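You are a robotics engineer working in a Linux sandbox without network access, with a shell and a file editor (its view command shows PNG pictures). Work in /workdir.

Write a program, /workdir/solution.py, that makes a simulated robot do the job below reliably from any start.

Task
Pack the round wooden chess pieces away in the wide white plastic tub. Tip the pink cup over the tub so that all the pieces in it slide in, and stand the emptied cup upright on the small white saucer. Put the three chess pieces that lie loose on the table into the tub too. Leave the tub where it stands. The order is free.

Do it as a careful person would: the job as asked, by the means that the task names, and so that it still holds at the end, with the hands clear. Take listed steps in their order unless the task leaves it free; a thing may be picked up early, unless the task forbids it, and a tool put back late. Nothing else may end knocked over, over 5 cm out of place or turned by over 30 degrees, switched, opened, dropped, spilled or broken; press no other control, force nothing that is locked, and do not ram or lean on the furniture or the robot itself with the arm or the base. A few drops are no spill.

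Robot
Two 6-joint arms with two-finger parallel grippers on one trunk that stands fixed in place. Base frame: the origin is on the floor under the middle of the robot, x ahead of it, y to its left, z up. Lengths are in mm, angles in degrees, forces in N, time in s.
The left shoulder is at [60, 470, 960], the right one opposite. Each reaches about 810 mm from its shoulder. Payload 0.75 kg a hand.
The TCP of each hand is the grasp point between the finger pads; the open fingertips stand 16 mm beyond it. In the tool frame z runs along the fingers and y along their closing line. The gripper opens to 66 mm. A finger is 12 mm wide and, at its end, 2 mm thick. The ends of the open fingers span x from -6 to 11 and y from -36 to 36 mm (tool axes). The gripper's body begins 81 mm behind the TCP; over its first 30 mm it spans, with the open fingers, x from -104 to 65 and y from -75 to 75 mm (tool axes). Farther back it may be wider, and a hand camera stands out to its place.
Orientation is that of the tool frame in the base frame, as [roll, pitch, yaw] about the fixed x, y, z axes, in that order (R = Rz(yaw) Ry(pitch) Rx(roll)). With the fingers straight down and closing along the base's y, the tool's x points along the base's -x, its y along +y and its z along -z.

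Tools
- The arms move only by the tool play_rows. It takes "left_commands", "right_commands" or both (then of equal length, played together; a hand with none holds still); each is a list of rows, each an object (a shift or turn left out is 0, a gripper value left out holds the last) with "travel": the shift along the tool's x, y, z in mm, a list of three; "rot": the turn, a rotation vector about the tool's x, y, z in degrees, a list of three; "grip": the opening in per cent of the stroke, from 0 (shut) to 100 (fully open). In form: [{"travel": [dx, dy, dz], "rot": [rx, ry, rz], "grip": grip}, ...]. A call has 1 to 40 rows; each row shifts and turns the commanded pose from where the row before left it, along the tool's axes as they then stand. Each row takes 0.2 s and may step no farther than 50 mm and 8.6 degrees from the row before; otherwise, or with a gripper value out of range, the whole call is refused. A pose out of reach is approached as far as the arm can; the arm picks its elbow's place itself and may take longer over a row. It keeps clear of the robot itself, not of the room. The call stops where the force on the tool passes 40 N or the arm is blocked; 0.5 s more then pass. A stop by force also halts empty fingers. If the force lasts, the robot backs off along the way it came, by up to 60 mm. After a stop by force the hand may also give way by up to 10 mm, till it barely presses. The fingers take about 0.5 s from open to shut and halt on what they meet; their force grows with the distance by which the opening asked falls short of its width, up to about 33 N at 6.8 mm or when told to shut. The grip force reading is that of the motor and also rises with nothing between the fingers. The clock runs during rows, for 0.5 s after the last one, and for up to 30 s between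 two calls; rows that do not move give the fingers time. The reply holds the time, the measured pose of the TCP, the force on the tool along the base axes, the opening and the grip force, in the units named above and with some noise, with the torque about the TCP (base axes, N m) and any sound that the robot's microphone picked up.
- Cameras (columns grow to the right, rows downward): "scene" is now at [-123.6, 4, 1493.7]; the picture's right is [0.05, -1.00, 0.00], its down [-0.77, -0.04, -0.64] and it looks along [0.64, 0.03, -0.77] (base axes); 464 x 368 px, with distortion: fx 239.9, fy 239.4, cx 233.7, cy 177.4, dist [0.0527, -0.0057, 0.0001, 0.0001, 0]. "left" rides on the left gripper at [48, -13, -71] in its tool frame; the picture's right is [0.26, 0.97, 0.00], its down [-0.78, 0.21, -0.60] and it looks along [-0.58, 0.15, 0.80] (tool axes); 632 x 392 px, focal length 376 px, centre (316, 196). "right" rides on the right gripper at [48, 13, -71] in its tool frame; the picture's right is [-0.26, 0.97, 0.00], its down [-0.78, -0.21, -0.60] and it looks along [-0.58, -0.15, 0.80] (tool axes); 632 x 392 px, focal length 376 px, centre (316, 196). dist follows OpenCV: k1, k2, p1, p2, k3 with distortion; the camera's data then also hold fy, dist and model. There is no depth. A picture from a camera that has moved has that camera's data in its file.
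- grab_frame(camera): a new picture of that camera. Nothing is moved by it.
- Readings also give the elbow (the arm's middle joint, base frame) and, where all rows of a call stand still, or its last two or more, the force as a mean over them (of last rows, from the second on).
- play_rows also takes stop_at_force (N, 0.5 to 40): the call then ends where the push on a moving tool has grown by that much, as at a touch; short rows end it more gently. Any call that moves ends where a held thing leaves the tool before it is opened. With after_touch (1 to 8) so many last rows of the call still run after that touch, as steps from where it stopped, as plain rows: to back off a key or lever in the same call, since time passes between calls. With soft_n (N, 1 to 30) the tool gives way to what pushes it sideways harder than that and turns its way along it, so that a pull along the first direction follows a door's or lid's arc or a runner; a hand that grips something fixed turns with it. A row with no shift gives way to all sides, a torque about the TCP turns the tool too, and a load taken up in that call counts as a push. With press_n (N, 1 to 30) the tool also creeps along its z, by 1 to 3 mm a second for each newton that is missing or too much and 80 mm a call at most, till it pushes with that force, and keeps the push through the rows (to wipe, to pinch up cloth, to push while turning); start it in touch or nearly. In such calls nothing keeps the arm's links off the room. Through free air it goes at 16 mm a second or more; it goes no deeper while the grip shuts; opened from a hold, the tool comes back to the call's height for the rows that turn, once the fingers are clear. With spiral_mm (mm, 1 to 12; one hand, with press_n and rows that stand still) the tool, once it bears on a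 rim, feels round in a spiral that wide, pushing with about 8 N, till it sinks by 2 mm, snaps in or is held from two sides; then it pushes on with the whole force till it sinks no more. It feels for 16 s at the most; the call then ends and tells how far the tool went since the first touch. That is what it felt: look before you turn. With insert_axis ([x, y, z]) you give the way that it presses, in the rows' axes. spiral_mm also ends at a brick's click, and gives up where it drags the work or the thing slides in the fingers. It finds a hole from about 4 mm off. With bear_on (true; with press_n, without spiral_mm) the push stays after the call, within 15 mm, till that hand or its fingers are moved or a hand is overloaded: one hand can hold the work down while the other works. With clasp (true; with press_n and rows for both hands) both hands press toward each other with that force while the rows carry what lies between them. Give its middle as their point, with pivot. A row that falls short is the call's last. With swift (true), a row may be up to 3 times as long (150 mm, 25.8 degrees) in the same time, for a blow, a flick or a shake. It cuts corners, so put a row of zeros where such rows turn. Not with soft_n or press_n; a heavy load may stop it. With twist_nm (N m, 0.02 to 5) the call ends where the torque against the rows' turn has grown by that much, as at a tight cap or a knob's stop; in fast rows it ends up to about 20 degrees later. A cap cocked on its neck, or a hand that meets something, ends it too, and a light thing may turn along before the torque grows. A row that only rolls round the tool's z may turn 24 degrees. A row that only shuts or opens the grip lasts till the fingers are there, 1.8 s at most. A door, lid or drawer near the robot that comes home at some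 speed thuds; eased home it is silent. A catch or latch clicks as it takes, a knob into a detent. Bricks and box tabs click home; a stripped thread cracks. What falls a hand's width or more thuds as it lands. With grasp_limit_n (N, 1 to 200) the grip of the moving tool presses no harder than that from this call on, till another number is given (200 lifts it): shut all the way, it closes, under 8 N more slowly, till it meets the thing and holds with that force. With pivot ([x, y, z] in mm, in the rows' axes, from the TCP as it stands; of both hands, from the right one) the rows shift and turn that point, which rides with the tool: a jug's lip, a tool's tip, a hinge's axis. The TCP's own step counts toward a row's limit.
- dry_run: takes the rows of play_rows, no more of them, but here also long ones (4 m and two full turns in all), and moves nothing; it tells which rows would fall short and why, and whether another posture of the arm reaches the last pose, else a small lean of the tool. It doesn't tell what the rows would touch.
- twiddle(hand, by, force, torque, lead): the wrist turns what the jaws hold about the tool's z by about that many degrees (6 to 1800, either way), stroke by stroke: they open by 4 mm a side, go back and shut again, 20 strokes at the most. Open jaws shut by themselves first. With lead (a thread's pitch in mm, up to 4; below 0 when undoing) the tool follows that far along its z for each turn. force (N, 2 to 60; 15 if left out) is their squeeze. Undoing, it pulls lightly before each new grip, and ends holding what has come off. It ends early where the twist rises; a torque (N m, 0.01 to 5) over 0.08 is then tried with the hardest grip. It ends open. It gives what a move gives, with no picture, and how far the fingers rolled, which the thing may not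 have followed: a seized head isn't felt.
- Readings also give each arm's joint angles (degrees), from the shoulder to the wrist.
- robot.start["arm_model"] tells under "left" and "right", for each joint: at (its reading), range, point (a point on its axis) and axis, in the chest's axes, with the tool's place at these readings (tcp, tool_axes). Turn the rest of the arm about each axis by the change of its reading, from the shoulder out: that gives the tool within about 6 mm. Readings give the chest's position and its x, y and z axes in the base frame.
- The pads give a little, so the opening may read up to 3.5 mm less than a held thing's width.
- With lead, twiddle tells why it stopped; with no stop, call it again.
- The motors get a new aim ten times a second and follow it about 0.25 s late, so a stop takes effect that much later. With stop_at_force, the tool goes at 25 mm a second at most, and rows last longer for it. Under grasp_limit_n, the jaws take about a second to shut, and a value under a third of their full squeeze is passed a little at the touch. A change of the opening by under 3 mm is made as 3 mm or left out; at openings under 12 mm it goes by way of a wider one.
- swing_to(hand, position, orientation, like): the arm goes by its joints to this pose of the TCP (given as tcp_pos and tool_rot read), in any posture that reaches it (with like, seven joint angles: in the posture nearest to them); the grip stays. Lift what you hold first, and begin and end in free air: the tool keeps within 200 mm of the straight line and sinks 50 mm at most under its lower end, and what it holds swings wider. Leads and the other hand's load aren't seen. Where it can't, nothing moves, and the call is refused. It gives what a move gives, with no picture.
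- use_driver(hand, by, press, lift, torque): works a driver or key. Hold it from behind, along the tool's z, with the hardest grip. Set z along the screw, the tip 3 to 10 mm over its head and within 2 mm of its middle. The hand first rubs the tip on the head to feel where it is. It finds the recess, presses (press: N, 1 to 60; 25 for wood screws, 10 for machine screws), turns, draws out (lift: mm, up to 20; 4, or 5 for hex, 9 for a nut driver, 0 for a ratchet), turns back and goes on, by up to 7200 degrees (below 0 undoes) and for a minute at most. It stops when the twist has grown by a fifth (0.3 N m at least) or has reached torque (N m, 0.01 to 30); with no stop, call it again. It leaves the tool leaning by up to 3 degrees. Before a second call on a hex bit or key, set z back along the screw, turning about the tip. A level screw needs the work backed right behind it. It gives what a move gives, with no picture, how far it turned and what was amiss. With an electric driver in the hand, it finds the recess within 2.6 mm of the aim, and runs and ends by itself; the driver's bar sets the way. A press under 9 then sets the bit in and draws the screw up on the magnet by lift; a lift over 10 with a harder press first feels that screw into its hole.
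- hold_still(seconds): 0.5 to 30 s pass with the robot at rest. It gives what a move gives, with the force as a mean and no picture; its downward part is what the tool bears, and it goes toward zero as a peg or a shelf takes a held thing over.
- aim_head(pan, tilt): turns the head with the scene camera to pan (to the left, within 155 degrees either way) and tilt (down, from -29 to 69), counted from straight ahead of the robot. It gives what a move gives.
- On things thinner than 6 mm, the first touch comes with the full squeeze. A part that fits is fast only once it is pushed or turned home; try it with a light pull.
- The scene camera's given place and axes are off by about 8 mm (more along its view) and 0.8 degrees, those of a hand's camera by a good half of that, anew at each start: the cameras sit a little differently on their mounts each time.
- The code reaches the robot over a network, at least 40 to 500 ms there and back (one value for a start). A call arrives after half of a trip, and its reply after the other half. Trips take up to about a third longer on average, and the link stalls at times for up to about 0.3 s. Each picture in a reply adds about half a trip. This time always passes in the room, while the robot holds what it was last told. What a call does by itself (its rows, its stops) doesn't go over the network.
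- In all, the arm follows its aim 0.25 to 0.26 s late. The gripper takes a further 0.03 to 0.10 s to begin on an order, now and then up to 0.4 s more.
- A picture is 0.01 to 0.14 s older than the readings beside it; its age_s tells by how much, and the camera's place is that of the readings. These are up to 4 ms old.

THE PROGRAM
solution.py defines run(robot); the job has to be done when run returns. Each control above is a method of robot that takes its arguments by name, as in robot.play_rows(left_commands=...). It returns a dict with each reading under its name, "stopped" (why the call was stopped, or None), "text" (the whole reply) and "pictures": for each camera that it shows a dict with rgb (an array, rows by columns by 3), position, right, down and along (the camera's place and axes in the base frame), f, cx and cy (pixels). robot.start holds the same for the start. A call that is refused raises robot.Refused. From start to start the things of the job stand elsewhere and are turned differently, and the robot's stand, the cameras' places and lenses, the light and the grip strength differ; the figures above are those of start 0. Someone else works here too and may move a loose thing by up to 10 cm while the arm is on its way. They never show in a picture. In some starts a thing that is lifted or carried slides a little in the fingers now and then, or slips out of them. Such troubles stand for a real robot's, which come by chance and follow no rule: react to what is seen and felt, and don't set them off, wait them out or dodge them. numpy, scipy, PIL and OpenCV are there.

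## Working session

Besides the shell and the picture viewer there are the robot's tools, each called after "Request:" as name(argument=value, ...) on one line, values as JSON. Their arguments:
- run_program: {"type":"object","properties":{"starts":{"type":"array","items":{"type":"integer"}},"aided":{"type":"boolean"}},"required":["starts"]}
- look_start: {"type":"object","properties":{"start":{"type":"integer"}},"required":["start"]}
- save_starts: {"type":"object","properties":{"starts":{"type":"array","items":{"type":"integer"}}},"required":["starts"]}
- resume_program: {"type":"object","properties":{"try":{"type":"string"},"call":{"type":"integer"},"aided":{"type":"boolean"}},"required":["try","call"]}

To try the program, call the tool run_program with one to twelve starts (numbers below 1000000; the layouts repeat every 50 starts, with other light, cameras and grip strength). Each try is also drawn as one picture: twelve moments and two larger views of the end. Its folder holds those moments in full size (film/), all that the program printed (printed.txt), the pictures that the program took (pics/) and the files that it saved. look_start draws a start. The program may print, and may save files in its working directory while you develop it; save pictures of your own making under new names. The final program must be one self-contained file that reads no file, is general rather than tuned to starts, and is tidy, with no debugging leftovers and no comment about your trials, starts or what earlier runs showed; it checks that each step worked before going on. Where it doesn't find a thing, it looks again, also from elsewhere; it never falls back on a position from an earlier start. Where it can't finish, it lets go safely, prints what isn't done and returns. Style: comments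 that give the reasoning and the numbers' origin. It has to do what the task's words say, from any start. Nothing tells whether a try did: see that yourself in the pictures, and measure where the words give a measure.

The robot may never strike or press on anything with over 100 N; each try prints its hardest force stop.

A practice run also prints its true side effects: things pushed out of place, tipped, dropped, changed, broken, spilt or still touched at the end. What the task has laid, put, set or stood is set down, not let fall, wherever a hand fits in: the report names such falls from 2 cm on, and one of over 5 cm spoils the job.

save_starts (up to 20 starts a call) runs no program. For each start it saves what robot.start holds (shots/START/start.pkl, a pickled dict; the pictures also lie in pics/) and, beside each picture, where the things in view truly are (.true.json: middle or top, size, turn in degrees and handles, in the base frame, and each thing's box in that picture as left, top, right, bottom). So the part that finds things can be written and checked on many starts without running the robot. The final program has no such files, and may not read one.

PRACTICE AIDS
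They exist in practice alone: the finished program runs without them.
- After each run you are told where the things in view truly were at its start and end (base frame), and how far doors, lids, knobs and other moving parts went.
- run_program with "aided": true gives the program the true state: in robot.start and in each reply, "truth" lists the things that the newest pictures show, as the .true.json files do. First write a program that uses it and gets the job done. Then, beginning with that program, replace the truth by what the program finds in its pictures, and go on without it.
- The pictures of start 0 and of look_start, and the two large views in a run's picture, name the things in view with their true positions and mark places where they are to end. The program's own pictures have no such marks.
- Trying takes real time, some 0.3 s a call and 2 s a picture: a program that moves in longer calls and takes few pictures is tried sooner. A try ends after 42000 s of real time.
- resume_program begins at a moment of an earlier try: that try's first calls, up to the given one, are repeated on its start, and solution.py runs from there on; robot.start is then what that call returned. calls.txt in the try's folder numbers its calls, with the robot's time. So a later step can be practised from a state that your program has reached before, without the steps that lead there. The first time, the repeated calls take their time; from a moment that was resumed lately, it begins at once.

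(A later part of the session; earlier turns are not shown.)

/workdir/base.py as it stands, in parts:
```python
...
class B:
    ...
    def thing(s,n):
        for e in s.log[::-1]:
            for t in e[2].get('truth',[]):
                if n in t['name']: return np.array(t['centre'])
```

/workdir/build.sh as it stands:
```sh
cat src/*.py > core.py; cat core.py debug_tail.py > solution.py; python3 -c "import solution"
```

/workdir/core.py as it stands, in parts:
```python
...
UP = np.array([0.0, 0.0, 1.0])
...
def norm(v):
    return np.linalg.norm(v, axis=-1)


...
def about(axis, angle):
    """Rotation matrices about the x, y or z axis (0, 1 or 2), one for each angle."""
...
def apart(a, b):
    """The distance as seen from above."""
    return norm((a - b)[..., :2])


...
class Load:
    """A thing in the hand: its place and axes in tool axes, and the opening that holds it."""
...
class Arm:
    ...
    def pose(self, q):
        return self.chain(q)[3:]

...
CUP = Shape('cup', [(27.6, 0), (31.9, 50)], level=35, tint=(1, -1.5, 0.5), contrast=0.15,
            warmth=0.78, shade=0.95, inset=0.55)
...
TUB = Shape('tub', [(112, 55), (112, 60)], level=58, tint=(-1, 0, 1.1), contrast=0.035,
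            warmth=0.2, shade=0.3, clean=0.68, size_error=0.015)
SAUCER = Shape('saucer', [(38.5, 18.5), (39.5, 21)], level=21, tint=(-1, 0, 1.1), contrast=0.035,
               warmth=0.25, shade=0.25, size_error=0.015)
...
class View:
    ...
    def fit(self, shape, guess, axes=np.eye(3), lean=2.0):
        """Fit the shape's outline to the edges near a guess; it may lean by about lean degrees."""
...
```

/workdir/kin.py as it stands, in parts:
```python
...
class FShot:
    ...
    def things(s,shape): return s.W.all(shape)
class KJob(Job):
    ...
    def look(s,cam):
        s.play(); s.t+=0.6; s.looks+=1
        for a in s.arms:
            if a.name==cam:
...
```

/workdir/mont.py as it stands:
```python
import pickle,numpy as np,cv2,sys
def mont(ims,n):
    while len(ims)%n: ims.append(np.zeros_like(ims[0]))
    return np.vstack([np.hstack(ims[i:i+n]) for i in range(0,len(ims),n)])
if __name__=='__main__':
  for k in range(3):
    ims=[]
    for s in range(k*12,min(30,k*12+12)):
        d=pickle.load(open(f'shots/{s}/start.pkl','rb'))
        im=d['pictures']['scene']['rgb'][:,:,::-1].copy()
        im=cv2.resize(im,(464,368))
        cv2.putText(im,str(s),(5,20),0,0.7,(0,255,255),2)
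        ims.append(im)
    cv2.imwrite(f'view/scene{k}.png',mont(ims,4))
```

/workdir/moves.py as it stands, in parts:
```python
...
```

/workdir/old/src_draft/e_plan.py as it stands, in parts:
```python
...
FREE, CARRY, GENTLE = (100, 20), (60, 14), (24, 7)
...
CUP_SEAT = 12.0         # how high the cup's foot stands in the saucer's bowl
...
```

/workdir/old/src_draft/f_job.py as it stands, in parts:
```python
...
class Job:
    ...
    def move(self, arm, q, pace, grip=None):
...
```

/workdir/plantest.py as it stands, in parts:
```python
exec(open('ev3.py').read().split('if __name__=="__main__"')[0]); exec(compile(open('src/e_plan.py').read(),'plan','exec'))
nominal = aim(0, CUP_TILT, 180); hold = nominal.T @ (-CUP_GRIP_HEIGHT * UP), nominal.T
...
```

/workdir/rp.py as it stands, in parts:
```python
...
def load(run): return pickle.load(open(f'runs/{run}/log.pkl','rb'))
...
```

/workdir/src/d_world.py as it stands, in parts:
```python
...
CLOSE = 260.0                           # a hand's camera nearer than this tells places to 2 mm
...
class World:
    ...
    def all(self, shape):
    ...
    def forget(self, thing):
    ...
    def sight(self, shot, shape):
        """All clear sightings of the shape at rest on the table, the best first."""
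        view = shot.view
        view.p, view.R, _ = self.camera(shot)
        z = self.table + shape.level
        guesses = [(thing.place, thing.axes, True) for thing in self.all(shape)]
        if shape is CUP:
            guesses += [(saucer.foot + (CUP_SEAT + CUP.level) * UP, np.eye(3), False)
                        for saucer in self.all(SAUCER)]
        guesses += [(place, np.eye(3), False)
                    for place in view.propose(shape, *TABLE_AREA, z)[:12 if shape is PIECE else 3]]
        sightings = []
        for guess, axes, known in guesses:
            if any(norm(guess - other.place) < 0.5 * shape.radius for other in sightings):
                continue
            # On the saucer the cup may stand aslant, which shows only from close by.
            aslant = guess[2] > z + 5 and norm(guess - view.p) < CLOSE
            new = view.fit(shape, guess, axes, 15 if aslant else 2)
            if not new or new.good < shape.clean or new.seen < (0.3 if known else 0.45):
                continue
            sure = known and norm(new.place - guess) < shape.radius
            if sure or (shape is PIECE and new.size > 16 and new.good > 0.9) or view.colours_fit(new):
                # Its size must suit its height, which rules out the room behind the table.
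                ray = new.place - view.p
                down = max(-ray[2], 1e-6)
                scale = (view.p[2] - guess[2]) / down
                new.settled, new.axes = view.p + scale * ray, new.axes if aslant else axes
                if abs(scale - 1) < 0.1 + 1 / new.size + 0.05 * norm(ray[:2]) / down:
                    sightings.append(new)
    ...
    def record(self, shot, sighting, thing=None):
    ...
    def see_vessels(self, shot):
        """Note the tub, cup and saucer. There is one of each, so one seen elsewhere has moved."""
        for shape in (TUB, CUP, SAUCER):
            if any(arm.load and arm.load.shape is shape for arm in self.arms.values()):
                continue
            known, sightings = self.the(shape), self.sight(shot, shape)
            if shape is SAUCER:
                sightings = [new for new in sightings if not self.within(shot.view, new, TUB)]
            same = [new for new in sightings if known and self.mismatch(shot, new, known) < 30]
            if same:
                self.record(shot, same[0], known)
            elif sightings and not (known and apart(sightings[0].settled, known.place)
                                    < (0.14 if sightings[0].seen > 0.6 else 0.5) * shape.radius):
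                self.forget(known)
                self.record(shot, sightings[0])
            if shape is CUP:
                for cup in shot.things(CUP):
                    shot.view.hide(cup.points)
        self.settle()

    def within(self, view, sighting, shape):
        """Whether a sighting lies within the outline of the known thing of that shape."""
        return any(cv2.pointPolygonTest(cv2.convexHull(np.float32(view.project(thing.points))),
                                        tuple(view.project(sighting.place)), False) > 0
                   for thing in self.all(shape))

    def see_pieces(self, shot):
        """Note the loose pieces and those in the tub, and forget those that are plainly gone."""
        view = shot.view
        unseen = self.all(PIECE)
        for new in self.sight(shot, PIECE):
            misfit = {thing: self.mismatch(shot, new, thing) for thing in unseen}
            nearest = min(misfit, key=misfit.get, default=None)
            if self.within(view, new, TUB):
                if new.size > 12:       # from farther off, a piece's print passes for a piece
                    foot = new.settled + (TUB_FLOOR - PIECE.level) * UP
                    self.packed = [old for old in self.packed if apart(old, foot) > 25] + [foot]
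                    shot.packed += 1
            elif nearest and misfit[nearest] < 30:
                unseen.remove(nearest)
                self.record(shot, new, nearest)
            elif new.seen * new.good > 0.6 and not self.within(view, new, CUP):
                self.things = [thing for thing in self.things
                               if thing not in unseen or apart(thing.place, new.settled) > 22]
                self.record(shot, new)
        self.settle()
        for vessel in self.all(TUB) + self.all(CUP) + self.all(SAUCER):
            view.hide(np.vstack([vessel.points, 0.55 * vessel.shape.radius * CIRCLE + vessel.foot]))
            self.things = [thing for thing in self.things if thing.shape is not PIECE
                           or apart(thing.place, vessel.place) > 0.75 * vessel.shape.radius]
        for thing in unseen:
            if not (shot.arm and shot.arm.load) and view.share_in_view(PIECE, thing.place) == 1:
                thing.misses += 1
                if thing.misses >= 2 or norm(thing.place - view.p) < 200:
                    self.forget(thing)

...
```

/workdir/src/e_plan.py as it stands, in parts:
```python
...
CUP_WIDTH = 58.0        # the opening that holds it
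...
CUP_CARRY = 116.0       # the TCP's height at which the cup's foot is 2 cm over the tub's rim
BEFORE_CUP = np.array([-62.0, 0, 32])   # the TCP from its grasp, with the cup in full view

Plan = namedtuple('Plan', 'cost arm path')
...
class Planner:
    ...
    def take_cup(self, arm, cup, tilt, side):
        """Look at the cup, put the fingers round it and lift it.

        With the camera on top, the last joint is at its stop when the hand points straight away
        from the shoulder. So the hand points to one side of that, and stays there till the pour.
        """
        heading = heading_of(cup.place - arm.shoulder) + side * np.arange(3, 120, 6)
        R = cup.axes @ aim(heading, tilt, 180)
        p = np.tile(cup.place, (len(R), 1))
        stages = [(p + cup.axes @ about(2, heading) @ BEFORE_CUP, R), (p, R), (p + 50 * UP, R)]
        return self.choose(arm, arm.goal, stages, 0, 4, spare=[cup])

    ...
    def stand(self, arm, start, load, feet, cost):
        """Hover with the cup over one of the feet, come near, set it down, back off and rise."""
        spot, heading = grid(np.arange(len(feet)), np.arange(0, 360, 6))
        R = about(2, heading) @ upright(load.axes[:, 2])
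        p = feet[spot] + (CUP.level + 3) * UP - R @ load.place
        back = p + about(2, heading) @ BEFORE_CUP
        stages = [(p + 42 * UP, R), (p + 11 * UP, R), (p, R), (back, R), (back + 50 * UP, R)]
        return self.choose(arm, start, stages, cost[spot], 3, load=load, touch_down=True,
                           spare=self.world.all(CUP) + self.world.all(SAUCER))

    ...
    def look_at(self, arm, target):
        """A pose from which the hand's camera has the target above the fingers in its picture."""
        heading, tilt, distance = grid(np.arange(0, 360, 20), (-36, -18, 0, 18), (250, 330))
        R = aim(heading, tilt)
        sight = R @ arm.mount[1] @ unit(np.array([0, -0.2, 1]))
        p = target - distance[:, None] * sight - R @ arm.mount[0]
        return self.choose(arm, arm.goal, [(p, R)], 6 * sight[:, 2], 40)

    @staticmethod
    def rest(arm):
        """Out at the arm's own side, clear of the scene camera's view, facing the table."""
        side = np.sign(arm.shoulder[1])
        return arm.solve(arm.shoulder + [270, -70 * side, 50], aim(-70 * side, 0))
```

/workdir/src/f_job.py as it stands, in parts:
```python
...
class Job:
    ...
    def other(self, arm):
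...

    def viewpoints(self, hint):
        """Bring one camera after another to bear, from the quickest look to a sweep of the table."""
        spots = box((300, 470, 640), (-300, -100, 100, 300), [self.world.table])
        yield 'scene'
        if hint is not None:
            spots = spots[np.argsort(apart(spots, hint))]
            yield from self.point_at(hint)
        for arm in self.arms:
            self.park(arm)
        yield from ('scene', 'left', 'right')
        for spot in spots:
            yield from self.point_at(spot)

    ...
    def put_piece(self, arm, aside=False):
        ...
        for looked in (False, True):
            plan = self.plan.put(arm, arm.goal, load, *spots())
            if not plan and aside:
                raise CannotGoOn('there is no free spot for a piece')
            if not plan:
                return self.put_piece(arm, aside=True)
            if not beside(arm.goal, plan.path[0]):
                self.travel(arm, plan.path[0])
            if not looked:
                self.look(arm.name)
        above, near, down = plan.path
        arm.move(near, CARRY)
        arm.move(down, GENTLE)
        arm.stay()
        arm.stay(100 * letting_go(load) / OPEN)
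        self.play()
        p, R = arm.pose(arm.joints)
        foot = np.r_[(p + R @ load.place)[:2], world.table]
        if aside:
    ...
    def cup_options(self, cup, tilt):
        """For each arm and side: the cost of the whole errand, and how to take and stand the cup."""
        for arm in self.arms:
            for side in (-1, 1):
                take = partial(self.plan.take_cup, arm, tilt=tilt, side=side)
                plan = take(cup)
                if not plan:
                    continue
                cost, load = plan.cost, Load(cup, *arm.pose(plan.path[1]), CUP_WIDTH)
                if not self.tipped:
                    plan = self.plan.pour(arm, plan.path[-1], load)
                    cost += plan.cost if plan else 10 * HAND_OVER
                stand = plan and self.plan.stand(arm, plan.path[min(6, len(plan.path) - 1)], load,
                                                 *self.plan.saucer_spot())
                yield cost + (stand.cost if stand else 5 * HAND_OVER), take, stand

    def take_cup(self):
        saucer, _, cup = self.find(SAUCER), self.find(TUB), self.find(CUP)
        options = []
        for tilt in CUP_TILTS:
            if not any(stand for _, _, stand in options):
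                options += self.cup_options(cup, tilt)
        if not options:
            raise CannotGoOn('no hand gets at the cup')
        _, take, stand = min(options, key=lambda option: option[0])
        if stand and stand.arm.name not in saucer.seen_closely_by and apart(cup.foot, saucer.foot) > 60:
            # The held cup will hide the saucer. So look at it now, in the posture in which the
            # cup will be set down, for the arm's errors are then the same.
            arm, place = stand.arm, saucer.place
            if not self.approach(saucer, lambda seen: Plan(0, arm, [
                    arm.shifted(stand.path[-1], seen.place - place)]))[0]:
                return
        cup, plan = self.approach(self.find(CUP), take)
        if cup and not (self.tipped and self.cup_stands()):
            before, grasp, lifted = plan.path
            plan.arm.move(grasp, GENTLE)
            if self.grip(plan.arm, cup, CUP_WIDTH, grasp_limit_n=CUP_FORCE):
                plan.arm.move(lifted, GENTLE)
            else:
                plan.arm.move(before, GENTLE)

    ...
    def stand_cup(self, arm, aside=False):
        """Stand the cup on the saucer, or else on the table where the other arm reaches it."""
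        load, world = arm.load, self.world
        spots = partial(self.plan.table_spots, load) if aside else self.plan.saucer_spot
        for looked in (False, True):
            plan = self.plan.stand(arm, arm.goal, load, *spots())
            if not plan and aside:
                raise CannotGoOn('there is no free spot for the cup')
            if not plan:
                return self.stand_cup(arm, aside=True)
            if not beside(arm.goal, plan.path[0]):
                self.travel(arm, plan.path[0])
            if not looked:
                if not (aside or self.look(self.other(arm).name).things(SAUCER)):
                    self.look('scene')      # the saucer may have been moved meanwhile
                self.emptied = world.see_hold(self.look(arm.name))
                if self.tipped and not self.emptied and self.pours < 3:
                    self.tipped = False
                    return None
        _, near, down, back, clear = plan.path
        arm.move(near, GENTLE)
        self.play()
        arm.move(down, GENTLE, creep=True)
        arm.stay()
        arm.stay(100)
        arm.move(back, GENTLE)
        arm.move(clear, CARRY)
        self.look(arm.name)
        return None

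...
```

```bash
cd /workdir && python3 - <<'E'
s=open('src/d_world.py').read()
s=s.replace("guesses = [(thing.place, thing.axes, True) for thing in self.all(shape)]","guesses = [(thing.place, thing) for thing in self.all(shape)]")
s=s.replace('''            guesses += [(saucer.foot + (CUP_SEAT + CUP.level) * UP, np.eye(3), False)
                        for saucer in self.all(SAUCER)]
        guesses += [(place, np.eye(3), False)
''','''            guesses += [(saucer.foot + (CUP_SEAT + CUP.level) * UP, None) for saucer in self.all(SAUCER)]
        guesses += [(place, None)
''')
s=s.replace("for guess, axes, known in guesses:","for guess, known in guesses:")
s=s.replace('''            aslant = guess[2] > z + 5 and norm(guess - view.p) < CLOSE
            new = view.fit(shape, guess, axes, 15 if aslant else 2)
            if not new or new.good < shape.clean or new.seen < (0.3 if known else 0.45):
                continue
''','''            aslant = (guess[2] > z + 5 and norm(guess - view.p) < CLOSE
                      and not (known and known.seen_closely_by))
            axes = known.axes if known else np.eye(3)
            new = view.fit(shape, guess, axes, 15 if aslant else 2)
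            if not new or new.good < shape.clean:
                continue
            # Less of a known thing will do; from above the tub, a short clean arc of its rim.
            if new.seen < (0.45 if not known else 0.09 if new.size > 150 and new.good > 0.95 else 0.3):
                continue
''')
s=s.replace('''            elif sightings and not (known and apart(sightings[0].settled, known.place)
                                    < (0.14 if sightings[0].seen > 0.6 else 0.5) * shape.radius):
                self.forget(known)
                self.record(shot, sightings[0])
''','''            elif sightings and (not known or self.has_moved(known, sightings[0])):
                self.forget(known)
                self.record(shot, sightings[0])
''')
s=s.replace('''    def within(self, view''','''    @staticmethod
    def has_moved(thing, sighting):
        """Whether a sighting is farther from the thing than a poor fit from that far could be."""
        doubt = (0.1 if sighting.seen > 0.6 else 0.4) * thing.shape.radius + 0.012 * norm(sighting.vector)
        return sighting.seen > 0.3 and apart(sighting.settled, thing.place) > doubt

    def within(self, view''')
s=s.replace("elif new.seen * new.good > 0.6 and not self.within(view, new, CUP):","elif new.seen * new.good > (0.6 if new.size > 6 else 0.75) and not self.within(view, new, CUP):")
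open('src/d_world.py','w').write(s)

s=open('src/e_plan.py').read()
s=s.replace('''BEFORE_CUP = np.array([-62.0, 0, 32])   # the TCP from its grasp, with the cup in full view
''','''# The TCP from its place at the cup: the fingers just clear of it, so that they come and go
# from the side and not past its rim; and higher, with all of the cup in the picture.
BESIDE_CUP, OVER_CUP = np.array([-48.0, 0, 18]), np.array([-50.0, 0, 70])
''')
s=s.replace('''        stages = [(p + cup.axes @ about(2, heading) @ BEFORE_CUP, R), (p, R), (p + 50 * UP, R)]
''','''        over, near = (p + cup.axes @ about(2, heading) @ shift for shift in (OVER_CUP, BESIDE_CUP))
        stages = [(over, R), (near, R), (p, R), (p + 45 * UP, R)]
''')
s=s.replace('"""Look at the cup, put the fingers round it and lift it.','"""Look at the cup, come near, put the fingers round it and lift it.')
s=s.replace('''        p = feet[spot] + (CUP.level + 3) * UP - R @ load.place
        back = p + about(2, heading) @ BEFORE_CUP
        stages = [(p + 42 * UP, R), (p + 11 * UP, R), (p, R), (back, R), (back + 50 * UP, R)]
''','''        # Aimed a little too low, the upright cup centres the saucer's bowl under itself.
        p = feet[spot] + (CUP.level - 2) * UP - R @ load.place
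        back, over = (p + about(2, heading) @ shift for shift in (BESIDE_CUP, OVER_CUP + 14 * UP))
        stages = [(p + 45 * UP, R), (p + 14 * UP, R), (p, R), (back, R), (over, R)]
''')
open('src/e_plan.py','w').write(s)

s=open('src/f_job.py').read()
s=s.replace("Load(cup, *arm.pose(plan.path[1]), CUP_WIDTH)","Load(cup, *arm.pose(plan.path[2]), CUP_WIDTH)")
s=s.replace('''            before, grasp, lifted = plan.path
            plan.arm.move(grasp, GENTLE)
''','''            _, near, grasp, lifted = plan.path
            plan.arm.move(near, CARRY)
            plan.arm.move(grasp, GENTLE)
''')
s=s.replace("plan.arm.move(before, GENTLE)","plan.arm.move(near, GENTLE)")
s=s.replace('''                if not (aside or self.look(self.other(arm).name).things(SAUCER)):
                    self.look('scene')      # the saucer may have been moved meanwhile
''','''                if not aside:
                    self.confirm(SAUCER, self.other(arm).name, 'scene')
''')
s=s.replace('''            if not looked:
                self.look(arm.name)
        above, near, down''','''            if not (looked or aside):
                self.confirm(TUB, arm.name, self.other(arm).name)
        above, near, down''')
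s=s.replace('''    def viewpoints(self, hint):''','''    def confirm(self, shape, *cameras):
        """Look with one camera after another till one shows where the thing is now."""
        any(self.look(camera).things(shape) for camera in cameras)

    def viewpoints(self, hint):''')
open('src/f_job.py','w').write(s)
E
sh build.sh; python3 kin.py 2>&1 | awk '{print $1,$2,$4,$10,$11,$12,$13,$14,$15,$16,$17,$18,$19,$20,$21,$22,$23,$24,$25}' | grep -E "aside|\[|LIMIT|ROW|Stuck|Error|c t.*c t"
```

```text
6 t66 c23 l:p t12 l:p t24 r:p(aside 339,-38) t0 l:p t30 pour h97 past50 l:c t46  
9 t66 c22 l:p t24 l:p t24 r:p(aside 335,1) t0 l:p t36 pour h112 past50 l:c t46  
14 t64 c22 l:p t12 l:p t24 r:p(aside 302,-39) t0 l:p t18 pour h97 past50 l:c t46  
22 t68 c23 l:p t12 l:p t36 r:p(aside 335,-1) t0 l:p t24 pour h98 past49 l:c t46  
23 t63 c22 l:p t24 l:p t36 r:p(aside 337,-37) t0 l:p t18 pour h111 past50 l:c t46  
26 t71 c24 r:p t24 r:p t30 r:p t36 l:c t36 pour h112 past50 r:c t46   
```

Request:
run_program(starts=[2,3,4,7,8,9,10,11,14,15,16,17], aided=true)

```text
start 2: the program ran to its end; ended at 223 s after 230 calls; force stops 1, the hardest at 40 N; side effects: harm booked: melted (ice block, law home: 0.0 to 0.0753); picture: runs/013_start2/film.png
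truly, at the start (base frame, mm): plastic cup middle [450.0, 250.0, 755.0], turned 90.0 degrees; coconut basin middle [542.0, 80.0, 760.0], turned 93.0 degrees; red adviser chess piece middle [450.0, 250.0, 755.0], turned 90.0 degrees; dipping dish middle [349.0, 301.0, 741.0], turned 51.0 degrees; black general chess piece middle [454.0, -69.0, 737.0], turned 160.0 degrees; black elephant chess piece middle [272.0, 43.0, 737.0], turned 9.0 degrees; red horse chess piece middle [355.0, 18.0, 737.0], turned 57.0 degrees
truly, at the end (base frame, mm): plastic cup middle [346.0, 300.0, 767.0], turned 135.0 degrees; coconut basin middle [541.0, 81.0, 760.0], turned 93.0 degrees; red adviser chess piece middle [517.0, 133.0, 741.0], turned 117.0 degrees; red elephant chess piece middle [488.0, 113.0, 749.0], turned -115.0 degrees; dipping dish middle [346.0, 300.0, 741.0], turned 56.0 degrees; black general chess piece middle [452.0, -73.0, 737.0], turned 158.0 degrees; black elephant chess piece middle [510.0, 93.0, 741.0], turned 29.0 degrees; red horse chess piece middle [567.0, 88.0, 741.0], turned 18.0 degrees
Stopped: stopped in row 4 (left hand): the force on the tool passed its limit at 40 N (the readings are from after the stop); the commanded pose is now the measured one
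Not done: 1 loose piece(s) not in the tub

start 3: the program ran to its end; ended at 59 s after 40 calls; force stops 0; side effects: none; picture: runs/013_start3/film.png
truly, at the start (base frame, mm): plastic cup middle [400.0, 200.0, 755.0], turned 90.0 degrees; coconut basin middle [530.0, 0.0, 760.0], turned 90.0 degrees; red adviser chess piece middle [400.0, 200.0, 755.0], turned 90.0 degrees; red elephant chess piece middle [400.0, 200.0, 741.0], turned 90.0 degrees; dipping dish middle [258.0, 227.0, 741.0], turned 100.0 degrees; black general chess piece middle [431.0, -204.0, 737.0], turned -90.0 degrees; black elephant chess piece middle [355.0, 5.0, 737.0], turned 44.0 degrees; red horse chess piece middle [280.0, -109.0, 737.0], turned 4.0 degrees; folding table middle [450.0, 0.0, 365.0], turned 90.0 degrees
truly, at the end (base frame, mm): plastic cup middle [260.0, 226.0, 768.0], turned 61.0 degrees; coconut basin middle [530.0, 0.0, 760.0], turned 90.0 degrees; red adviser chess piece middle [478.0, 31.0, 741.0], turned 77.0 degrees; red elephant chess piece middle [473.0, 35.0, 755.0], turned 38.0 degrees; dipping dish middle [261.0, 226.0, 741.0], turned 100.0 degrees; black general chess piece middle [562.0, 3.0, 741.0], turned -75.0 degrees; black elephant chess piece middle [512.0, 55.0, 741.0], turned 137.0 degrees; red horse chess piece middle [520.0, -20.0, 741.0], turned -19.0 degrees
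Done.

start 4: the program ran to its end; ended at 87 s after 64 calls; force stops 0; side effects: none; picture: runs/013_start4/film.png
truly, at the start (base frame, mm): plastic cup middle [450.0, 250.0, 755.0], turned 90.0 degrees; coconut basin middle [546.0, 30.0, 760.0], turned -4.0 degrees; red adviser chess piece middle [450.0, 250.0, 755.0], turned 90.0 degrees; dipping dish middle [333.0, 236.0, 741.0], turned 26.0 degrees; black general chess piece middle [516.0, -217.0, 737.0], turned 134.0 degrees; black elephant chess piece middle [306.0, -77.0, 737.0], turned 71.0 degrees; red horse chess piece middle [247.0, 55.0, 737.0], turned -42.0 degrees
truly, at the end (base frame, mm): plastic cup middle [335.0, 238.0, 767.0], turned 56.0 degrees; coconut basin middle [546.0, 30.0, 760.0], turned -4.0 degrees; red adviser chess piece middle [500.0, 67.0, 741.0], turned 82.0 degrees; red elephant chess piece middle [538.0, 63.0, 748.0], turned 99.0 degrees; dipping dish middle [335.0, 238.0, 741.0], turned 26.0 degrees; black general chess piece middle [527.0, 35.0, 741.0], turned 130.0 degrees; black elephant chess piece middle [552.0, 5.0, 741.0], turned -150.0 degrees; red horse chess piece middle [570.0, 59.0, 741.0], turned 88.0 degrees
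Stopped: the piece slipped out of the right hand
Done.

start 7: the program ran to its end; ended at 78 s after 58 calls; force stops 0; side effects: none; picture: runs/013_start7/film.png
truly, at the start (base frame, mm): plastic cup middle [400.0, 200.0, 755.0], turned 90.0 degrees; coconut basin middle [493.0, -21.0, 760.0], turned 83.0 degrees; red adviser chess piece middle [400.0, 200.0, 755.0], turned 90.0 degrees; dipping dish middle [277.0, 122.0, 741.0], turned -89.0 degrees; black general chess piece middle [502.0, -329.0, 737.0], turned -137.0 degrees; black elephant chess piece middle [243.0, -201.0, 737.0], turned 85.0 degrees; red horse chess piece middle [310.0, -101.0, 737.0], turned 118.0 degrees
truly, at the end (base frame, mm): plastic cup middle [279.0, 122.0, 767.0], turned 78.0 degrees; coconut basin middle [497.0, -22.0, 760.0], turned 83.0 degrees; red adviser chess piece middle [440.0, 10.0, 749.0], turned 72.0 degrees; red elephant chess piece middle [453.0, -10.0, 749.0], turned 69.0 degrees; dipping dish middle [279.0, 122.0, 741.0], turned -89.0 degrees; black general chess piece middle [524.0, -23.0, 741.0], turned -31.0 degrees; black elephant chess piece middle [481.0, 8.0, 741.0], turned -54.0 degrees; red horse chess piece middle [482.0, -49.0, 741.0], turned 98.0 degrees
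Done.

start 8: the program ran to its end; ended at 57 s after 38 calls; force stops 0; side effects: none; picture: runs/013_start8/film.png
truly, at the start (base frame, mm): plastic cup middle [450.0, 200.0, 755.0], turned 90.0 degrees; coconut basin middle [559.0, 15.0, 760.0], turned 175.0 degrees; red adviser chess piece middle [450.0, 200.0, 755.0], turned 90.0 degrees; dipping dish middle [243.0, 168.0, 741.0], turned 74.0 degrees; black general chess piece middle [396.0, -276.0, 737.0], turned -6.0 degrees; black elephant chess piece middle [485.0, -137.0, 737.0], turned -37.0 degrees; red horse chess piece middle [308.0, -37.0, 737.0], turned -15.0 degrees; folding table middle [500.0, 0.0, 365.0], turned 90.0 degrees
truly, at the end (base frame, mm): plastic cup middle [241.0, 169.0, 768.0], turned 47.0 degrees; coconut basin middle [558.0, 15.0, 760.0], turned 174.0 degrees; red adviser chess piece middle [506.0, 39.0, 749.0], turned 168.0 degrees; red elephant chess piece middle [544.0, 9.0, 777.0], turned -1.0 degrees; dipping dish middle [241.0, 169.0, 741.0], turned 75.0 degrees; black general chess piece middle [545.0, -8.0, 741.0], turned -160.0 degrees; black elephant chess piece middle [550.0, -1.0, 755.0], turned -50.0 degrees; red horse chess piece middle [528.0, 28.0, 741.0], turned 55.0 degrees
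Done.

start 9: the program ran to its end; ended at 66 s after 50 calls; force stops 0; side effects: none; picture: runs/013_start9/film.png
truly, at the start (base frame, mm): plastic cup middle [450.0, 250.0, 755.0], turned 90.0 degrees; coconut basin middle [580.0, 50.0, 760.0], turned 90.0 degrees; red adviser chess piece middle [450.0, 250.0, 755.0], turned 90.0 degrees; red elephant chess piece middle [450.0, 250.0, 741.0], turned 90.0 degrees; dipping dish middle [251.0, 126.0, 741.0], turned -85.0 degrees; black general chess piece middle [371.0, -207.0, 737.0], turned 22.0 degrees; black elephant chess piece middle [283.0, -105.0, 737.0], turned -88.0 degrees; red horse chess piece middle [375.0, 159.0, 737.0], turned -31.0 degrees
truly, at the end (base frame, mm): plastic cup middle [253.0, 125.0, 768.0], turned 75.0 degrees; coconut basin middle [580.0, 49.0, 760.0], turned 90.0 degrees; red adviser chess piece middle [524.0, 37.0, 741.0], turned 138.0 degrees; red elephant chess piece middle [538.0, 87.0, 751.0], turned 166.0 degrees; dipping dish middle [253.0, 125.0, 741.0], turned -84.0 degrees; black general chess piece middle [588.0, 58.0, 749.0], turned -60.0 degrees; black elephant chess piece middle [556.0, 37.0, 741.0], turned -48.0 degrees; red horse chess piece middle [563.0, 79.0, 741.0], turned 32.0 degrees
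Done.

start 10: the program ran to its end; ended at 64 s after 53 calls; force stops 0; side effects: none; picture: runs/013_start10/film.png
truly, at the start (base frame, mm): plastic cup middle [400.0, 200.0, 755.0], turned 90.0 degrees; coconut basin middle [503.0, 37.0, 760.0], turned -179.0 degrees; red adviser chess piece middle [400.0, 200.0, 755.0], turned 90.0 degrees; red elephant chess piece middle [400.0, 200.0, 741.0], turned 90.0 degrees; dipping dish middle [252.0, 67.0, 741.0], turned -56.0 degrees; black general chess piece middle [341.0, -222.0, 737.0], turned 53.0 degrees; black elephant chess piece middle [236.0, -198.0, 737.0], turned -107.0 degrees; red horse chess piece middle [268.0, -98.0, 737.0], turned 167.0 degrees; folding table middle [450.0, 0.0, 365.0], turned 90.0 degrees
truly, at the end (base frame, mm): plastic cup middle [252.0, 68.0, 767.0], turned 87.0 degrees; coconut basin middle [502.0, 32.0, 760.0], turned -178.0 degrees; red adviser chess piece middle [452.0, 33.0, 741.0], turned 70.0 degrees; red elephant chess piece middle [501.0, 59.0, 741.0], turned 44.0 degrees; dipping dish middle [252.0, 68.0, 741.0], turned -56.0 degrees; black general chess piece middle [492.0, -1.0, 741.0], turned -114.0 degrees; black elephant chess piece middle [533.0, 34.0, 741.0], turned -109.0 degrees; red horse chess piece middle [489.0, 90.0, 741.0], turned -162.0 degrees
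Done.

start 11: the program ran to its end; ended at 55 s after 37 calls; force stops 0; side effects: none; picture: runs/013_start11/film.png
truly, at the start (base frame, mm): plastic cup middle [500.0, 200.0, 755.0], turned 90.0 degrees; coconut basin middle [580.0, -2.0, 760.0], turned 89.0 degrees; red adviser chess piece middle [500.0, 200.0, 755.0], turned 90.0 degrees; dipping dish middle [297.0, 134.0, 741.0], turned 134.0 degrees; black general chess piece middle [487.0, -212.0, 737.0], turned 1.0 degrees; black elephant chess piece middle [347.0, -175.0, 737.0], turned -175.0 degrees; red horse chess piece middle [326.0, -93.0, 737.0], turned -143.0 degrees
truly, at the end (base frame, mm): plastic cup middle [297.0, 134.0, 767.0], turned 61.0 degrees; coconut basin middle [574.0, -4.0, 760.0], turned 88.0 degrees; red adviser chess piece middle [528.0, 32.0, 741.0], turned 10.0 degrees; red elephant chess piece middle [523.0, -32.0, 741.0], turned 136.0 degrees; dipping dish middle [297.0, 134.0, 741.0], turned 135.0 degrees; black general chess piece middle [559.0, 21.0, 741.0], turned 149.0 degrees; black elephant chess piece middle [606.0, -15.0, 741.0], turned -68.0 degrees; red horse chess piece middle [555.0, -28.0, 741.0], turned 51.0 degrees
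Done.

start 14: the program ran to its end; ended at 54 s after 41 calls; force stops 0; side effects: none; picture: runs/013_start14/film.png
truly, at the start (base frame, mm): plastic cup middle [500.0, 300.0, 755.0], turned 90.0 degrees; coconut basin middle [593.0, 119.0, 760.0], turned 97.0 degrees; red adviser chess piece middle [500.0, 300.0, 755.0], turned 90.0 degrees; dipping dish middle [316.0, 179.0, 741.0], turned 110.0 degrees; black general chess piece middle [515.0, -229.0, 737.0], turned 53.0 degrees; black elephant chess piece middle [335.0, -3.0, 737.0], turned -79.0 degrees; red horse chess piece middle [398.0, 66.0, 737.0], turned -8.0 degrees
truly, at the end (base frame, mm): plastic cup middle [318.0, 178.0, 768.0], turned 62.0 degrees; coconut basin middle [593.0, 119.0, 760.0], turned 97.0 degrees; red adviser chess piece middle [554.0, 133.0, 741.0], turned 98.0 degrees; red elephant chess piece middle [563.0, 76.0, 741.0], turned -115.0 degrees; dipping dish middle [318.0, 178.0, 741.0], turned 110.0 degrees; black general chess piece middle [619.0, 133.0, 741.0], turned 153.0 degrees; black elephant chess piece middle [597.0, 87.0, 741.0], turned -11.0 degrees; red horse chess piece middle [555.0, 165.0, 741.0], turned -22.0 degrees
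Done.

start 15: the program ran to its end; ended at 59 s after 40 calls; force stops 0; side effects: none; picture: runs/013_start15/film.png
truly, at the start (base frame, mm): plastic cup middle [400.0, 200.0, 755.0], turned 90.0 degrees; coconut basin middle [497.0, 6.0, 760.0], turned 76.0 degrees; red adviser chess piece middle [400.0, 200.0, 755.0], turned 90.0 degrees; red elephant chess piece middle [400.0, 200.0, 741.0], turned 90.0 degrees; dipping dish middle [246.0, 107.0, 741.0], turned -65.0 degrees; black general chess piece middle [377.0, -210.0, 737.0], turned -153.0 degrees; black elephant chess piece middle [241.0, -31.0, 737.0], turned -103.0 degrees; red horse chess piece middle [289.0, -8.0, 737.0], turned -96.0 degrees; folding table middle [450.0, 0.0, 365.0], turned 90.0 degrees
truly, at the end (base frame, mm): plastic cup middle [244.0, 109.0, 768.0], turned 90.0 degrees; coconut basin middle [498.0, 7.0, 760.0], turned 76.0 degrees; red adviser chess piece middle [439.0, 17.0, 741.0], turned 19.0 degrees; red elephant chess piece middle [471.0, 57.0, 749.0], turned 27.0 degrees; dipping dish middle [244.0, 109.0, 741.0], turned -65.0 degrees; black general chess piece middle [481.0, -19.0, 741.0], turned 141.0 degrees; black elephant chess piece middle [524.0, -9.0, 741.0], turned 132.0 degrees; red horse chess piece middle [486.0, 39.0, 741.0], turned -128.0 degrees
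Done.

start 16: the program ran to its end; ended at 83 s after 51 calls; force stops 0; side effects: none; picture: runs/013_start16/film.png
truly, at the start (base frame, mm): plastic cup middle [450.0, 200.0, 755.0], turned 90.0 degrees; coconut basin middle [567.0, -26.0, 760.0], turned 91.0 degrees; red adviser chess piece middle [450.0, 200.0, 755.0], turned 90.0 degrees; dipping dish middle [328.0, 174.0, 741.0], turned 8.0 degrees; black general chess piece middle [417.0, -210.0, 737.0], turned 37.0 degrees; black elephant chess piece middle [253.0, -55.0, 737.0], turned 82.0 degrees; red horse chess piece middle [406.0, -104.0, 737.0], turned 35.0 degrees
truly, at the end (base frame, mm): plastic cup middle [330.0, 175.0, 768.0], turned 103.0 degrees; coconut basin middle [568.0, -24.0, 760.0], turned 91.0 degrees; red adviser chess piece middle [561.0, 49.0, 750.0], turned 68.0 degrees; red elephant chess piece middle [563.0, 14.0, 741.0], turned -53.0 degrees; dipping dish middle [330.0, 175.0, 741.0], turned 8.0 degrees; black general chess piece middle [559.0, -61.0, 741.0], turned -118.0 degrees; black elephant chess piece middle [540.0, -26.0, 741.0], turned -39.0 degrees; red horse chess piece middle [586.0, -11.0, 741.0], turned 85.0 degrees
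Done.

start 17: the program ran to its end; ended at 58 s after 38 calls; force stops 0; side effects: none; picture: runs/013_start17/film.png
truly, at the start (base frame, mm): plastic cup middle [400.0, 200.0, 755.0], turned 90.0 degrees; coconut basin middle [530.0, 0.0, 760.0], turned 90.0 degrees; red adviser chess piece middle [400.0, 200.0, 755.0], turned 90.0 degrees; red elephant chess piece middle [400.0, 200.0, 741.0], turned 90.0 degrees; dipping dish middle [312.0, 38.0, 741.0], turned 25.0 degrees; black general chess piece middle [511.0, -179.0, 737.0], turned -8.0 degrees; black elephant chess piece middle [302.0, -58.0, 737.0], turned -118.0 degrees; red horse chess piece middle [222.0, 3.0, 737.0], turned 104.0 degrees; folding table middle [450.0, 0.0, 365.0], turned 90.0 degrees
truly, at the end (base frame, mm): plastic cup middle [314.0, 38.0, 767.0], turned 80.0 degrees; coconut basin middle [529.0, 2.0, 760.0], turned 90.0 degrees; red adviser chess piece middle [481.0, 34.0, 741.0], turned 121.0 degrees; red elephant chess piece middle [491.0, -4.0, 741.0], turned 124.0 degrees; dipping dish middle [314.0, 38.0, 741.0], turned 24.0 degrees; black general chess piece middle [521.0, -23.0, 741.0], turned 9.0 degrees; black elephant chess piece middle [552.0, 8.0, 741.0], turned 162.0 degrees; red horse chess piece middle [513.0, 36.0, 741.0], turned -138.0 degrees
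Done.
```

```bash
cd /workdir && python3 summ.py 013 | cut -c1-220; python3 rep.py 013_start2 0 60 | cut -c1-150;  python3 moves.py 013_start2 | grep -v "^[0-9]* grab [a-z]* |  *$" | sed 's/detergent[^;]*;\?//g' | cut -c1-150 | sed -n 12,30p
```

```text
start2 t222 f22 tilt0 .llG.lr..l.l!.ls.l.lG.l..s.ls.l.s.ls.l.s.ls.l.s.ls.l.s.ls.l.s.l.l.lG.l.rl..l.lG.rl..l.sl.ls.l.s.ls.l.s.ls.l.s.ls.l.s.ls.l.s.ls.l.s.ls.l.s.ls.l.s.ls.l.s.ls.l.ssl.ls.l.s.ls.l.s.ls.l.s.ls.l.s.ls.l.s.ls
start3 t58 f29 tilt1 .r.rrG.r..lG.lr..rG.rl..l.lG.l.rsl..l.sl  
start4 t86 f35 tilt6 .rrG.rl..rrG!.s.rG.rl..s.r.slr.r.r.r.r.r.lG.lr..l.lG.l.rsl..l.sl  Stopped: the piece slipped out of the right hand | 
start7 t77 f31 tilt2 .rrG.rl..rG.rl..s.r.slr.r.r.r.r.r.r.rG.r..l.lG.l.rsl..l.sl  
start8 t57 f28 tilt1 .llG.l..rG.rl..rG.r..l.llG.l.rsl..l.sl  
start9 t66 f31 tilt1 .lG.l..l.l.lG.l..rG.rl..l.lG.l.rsl..l.lG.rsl..l.sl  
start10 t64 f29 tilt0 .lG.l..rG.r..s.r.slr.r.rs.r.s.rG.rl..l.lG.l.rsl..l.sl  
start11 t55 f25 tilt3 .rG.r..rG.rl..rG.rl..l.lG.l.rsl..l.sl  
start14 t54 f29 tilt0 s.lG.lr..lG.lr..rG..lG.l..l.lG.l.rl..l.sl  
start15 t58 f24 tilt0 .rrG.r..rG.r..s.r.rG.r..l.lG.l.rsl..l.sl  
start16 t82 f34 tilt0 .rrG.rl..rG.rl..s.r.slr.r.r.rG.rl..l.lG.l.rsl..l.sl  
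start17 t57 f27 tilt1 .l.lG.l..rG.rl..s.rG.rl..lG.l.rl..l.sl  
2 left  p#3(362,17) e7,-0 d184 p#5(278,42) e7,-1 d133 p#4(462,-69) e8,-0 d295 packed 0
3 left  p#3(361,18) e7,0 d184 p#5(278,43) e7,0 d133 p#4(461,-68) e8,0 d293 packed 0
6 left  packed 0
7 right  t#0(543,80) e2,0 d638 c#1(454,251) e5,2 d803 s#2(353,301) e5,1 d820 p#4(459,-66) e5,2 d535 p#3(360,19) e5,1 d582 packed 0
10 left  p#4(459,-66) e5,2 d221 packed 0
12 left  p#4(457,-65) e3,4 d138 packed 0
Stopped: stopped in row 4 (left hand): the force on the tool passed its limit at 40 N (the readings are from after the stop); the commanded pose is no
15 left  packed 0
16 scene  s#2(350,302) e1,2 d932 packed 0
18 left  p#6(357,19) e2,2 d265 packed 1
20 left  p#6(357,18) e2,1 d153 packed 0
23 left  t#0(542,82) e2,1 d158 packed 1
26 scene  t#0(542,81) e2,1 d971 c#1(451,252) e1,3 d958 s#2(349,302) e1,1 d943 p#7(456,-70) e4,2 d960 packed 0
28 left  packed 0
29 scene  s#2(349,302) e1,1 d934 packed 0
31 left  packed 1
33 scene  t#0(543,82) e2,1 d962 c#1(451,252) e1,3 d967 s#2(349,302) e1,1 d917 p#8(456,-70) e4,2 d956 packed 0
35 left  packed 0
36 scene  s#2(349,302) e1,1 d931 packed 0
38 left  packed 1
40 scene  t#0(543,82) e2,1 d962 c#1(451,252) e1,2 d962 s#2(349,302) e1,1 d919 p#9(455,-70) e4,2 d957 packed 0
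42 left  packed 0
43 scene  s#2(349,302) e1,1 d932 packed 0
45 left  packed 1
47 scene  t#0(543,82) e2,1 d959 c#1(451,252) e1,2 d962 s#2(349,302) e1,1 d917 p#10(455,-70) e3,2 d956 packed 0
49 left  packed 0
50 scene  s#2(349,302) e1,1 d929 packed 0
52 left  packed 1
54 scene  t#0(543,82) e3,1 d960 c#1(451,252) e1,2 d965 s#2(349,302) e1,1 d917 p#11(455,-70) e3,3 d952 packed 0
56 left  packed 0
57 scene  s#2(349,302) e1,1 d933 packed 0
59 left  packed 1
10 grab left |   
11 play {'l': 8} t13.2 L[427 -45 775] w66 R[ 328 -404 1008] w66  |   
12 grab left |   
13 play {'l': 4} t14.7 L[450 -56 743] w66 R[ 328 -404 1008] w66 stopped in row 4 (left hand): the force on the tool passed its limit at 40 N (the read
14 play {'l': 4} t16.3 L[432 -48 793] w66 R[ 328 -404 1008] w66  |   
15 grab left |   
16 grab scene |   
17 play {'l': 2} t17.9 L[415 -38 900] w66 R[ 328 -404 1008] w66  |   
18 grab left |   
19 play {'l': 3} t19.5 L[358  18 802] w66 R[ 328 -404 1007] w66  |   
20 grab left |   
21 play {'l': 4} t21.7 L[348  17 756] w29 R[ 328 -404 1007] w66  | red horse [355  16 737] ;   
22 play {'l': 7} t23.8 L[554  97 850] w29 R[ 328 -404 1007] w66  | red horse [565  91 834] tilt12 ;  
23 grab left |   
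24 play {'l': 5} t25.9 L[553  98 768] w44 R[ 328 -404 1007] w66  | red horse [565  91 741] ;   
25 play {'l': 3} t27.1 L[555  97 848] w44 R[ 328 -404 1007] w66  |   
26 grab scene |   
27 play {'l': 4} t28.9 L[426 -56 798] w66 R[ 328 -404 1007] w66  |  
28 grab left |   
```

```bash
cd /workdir && python3 rep.py 013_start7 8 32 | cut -c1-150; python3 rep.py 013_start10 8 32 | cut -c1-150;  python3 rep.py 013_start16 12 30 | cut -c1-150; python3 rep.py 013_start4 8 36 | cut -c1-150; for s in 7 10 16 4; do python3 moves.py 013_start$s | grep -E "black|horse" | grep grab | cut -c1-120|head -3; done; python3 shw.py 2 013_start2:12 013_start2:28 013_start2:31 013_start2:15
```

```text
10 right  p#4(501,-332) e-1,-4 d140 packed 0
13 right  packed 0
14 left  t#0(494,-22) e1,-2 d575 c#1(400,196) e1,-3 d409 packed 0
17 scene  t#0(494,-22) e1,-3 d920 c#1(401,196) e1,-3 d905 s#2(279,119) e2,-3 d864 packed 0
19 right  packed 0
21 scene  t#0(494,-23) e1,-3 d918 c#1(401,196) e1,-3 d904 s#2(279,118) e2,-3 d861 packed 0
22 left  t#0(495,-23) e1,-3 d576 c#1(401,196) e2,-4 d410 packed 0
23 right  t#0(493,-24) e-0,-4 d545 c#1(400,195) e1,-5 d743 packed 0
25 right  packed 0
27 right  packed 0
29 right  packed 0
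31 right  t#0(493,-24) e-0,-5 d350 packed 2
8 right  p#3(344,-219) e3,2 d138 packed 0
11 right  t#0(502,38) e0,5 d134 packed 1
14 scene  t#0(502,38) e0,6 d925 c#1(402,203) e3,3 d926 s#2(254,69) e3,3 d815 packed 0
16 right  packed 0
18 scene  t#0(502,37) e0,6 d919 c#1(402,203) e2,3 d921 s#2(254,69) e3,3 d814 packed 0
19 left  t#0(503,36) e2,5 d549 c#1(401,200) e1,0 d420 packed 0
20 right  t#0(504,36) e3,4 d586 c#1(401,200) e2,0 d736 packed 0
22 right  t#0(504,35) e2,3 d580 s#2(254,66) e2,-0 d573 p#5(237,-196) e2,2 d392 packed 0
24 right  packed 0
25 scene  t#0(503,34) e2,3 d920 c#1(401,199) e2,-1 d919 s#2(254,66) e2,-0 d803 packed 0
27 right  packed 0
29 scene  t#0(503,34) e2,3 d919 c#1(401,199) e2,-0 d924 s#2(254,66) e2,-1 d818 p#6(287,-260) e2,2 d900 packed 0
31 right  p#6(286,-259) e2,3 d139 packed 0
13 right  packed 0
14 left  t#0(569,-26) e3,-1 d611 c#1(453,198) e3,-2 d429 s#2(331,172) e4,-2 d423 packed 0
17 scene  t#0(570,-27) e2,-2 d979 c#1(453,198) e4,-2 d974 s#2(332,172) e4,-2 d917 packed 0
19 right  t#0(569,-27) e2,-2 d269 packed 0
21 scene  t#0(570,-27) e2,-2 d977 c#1(453,198) e4,-2 d974 s#2(332,172) e4,-2 d917 packed 0
22 left  t#0(570,-27) e3,-3 d614 c#1(454,197) e4,-2 d429 s#2(332,172) e5,-2 d422 packed 0
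23 right  t#0(570,-27) e2,-3 d572 c#1(453,197) e4,-2 d766 packed 0
25 right  t#0(570,-27) e2,-3 d259 packed 0
27 right  p#5(254,-53) e2,1 d268 packed 0
29 right  p#5(254,-53) e2,2 d139 packed 0
10 right  p#4(513,-214) e-2,3 d127 packed 0
11 right  p#4(513,-214) e-2,3 d126 packed 0
Stopped: the piece slipped out of the right hand
15 scene  t#0(543,32) e-2,3 d923 c#1(445,252) e-5,3 d938 s#2(328,238) e-4,2 d880 p#5(531,-144) e-3,4 d1002 packed 0
17 right  t#0(543,32) e-2,3 d227 p#5(531,-143) e-4,4 d136 packed 0
20 right  packed 0
21 left  t#0(543,33) e-3,3 d556 c#1(445,252) e-5,3 d402 s#2(328,238) e-4,3 d389 packed 0
24 scene  t#0(543,33) e-3,3 d958 c#1(445,253) e-5,3 d942 s#2(328,238) e-4,3 d885 packed 0
26 right  t#0(543,33) e-3,3 d311 packed 2
28 scene  t#0(543,33) e-3,3 d949 c#1(445,253) e-5,3 d942 s#2(328,238) e-4,3 d880 packed 0
29 left  t#0(542,33) e-3,3 d554 c#1(445,253) e-5,3 d403 s#2(328,238) e-4,3 d388 packed 0
30 right  t#0(541,32) e-4,2 d573 c#1(444,252) e-6,2 d782 packed 0
32 right  t#0(541,31) e-5,2 d397 packed 1
34 right  t#0(541,31) e-4,2 d292 packed 2
36 right  packed 0
24 grab right | black elephant [ 261 -230  737] 
25 grab scene | black elephant [ 273 -247  737] 
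13 grab right | red horse [579 -14 819] tilt36 ; detergent tablet [720   0 743] ; detergent tablet [720 -40 743] ; deter
32 grab right | black elephant [542 -11 820] tilt17 ; detergent tablet [720   0 743] ; detergent tablet [720 -40 743] ; 
```

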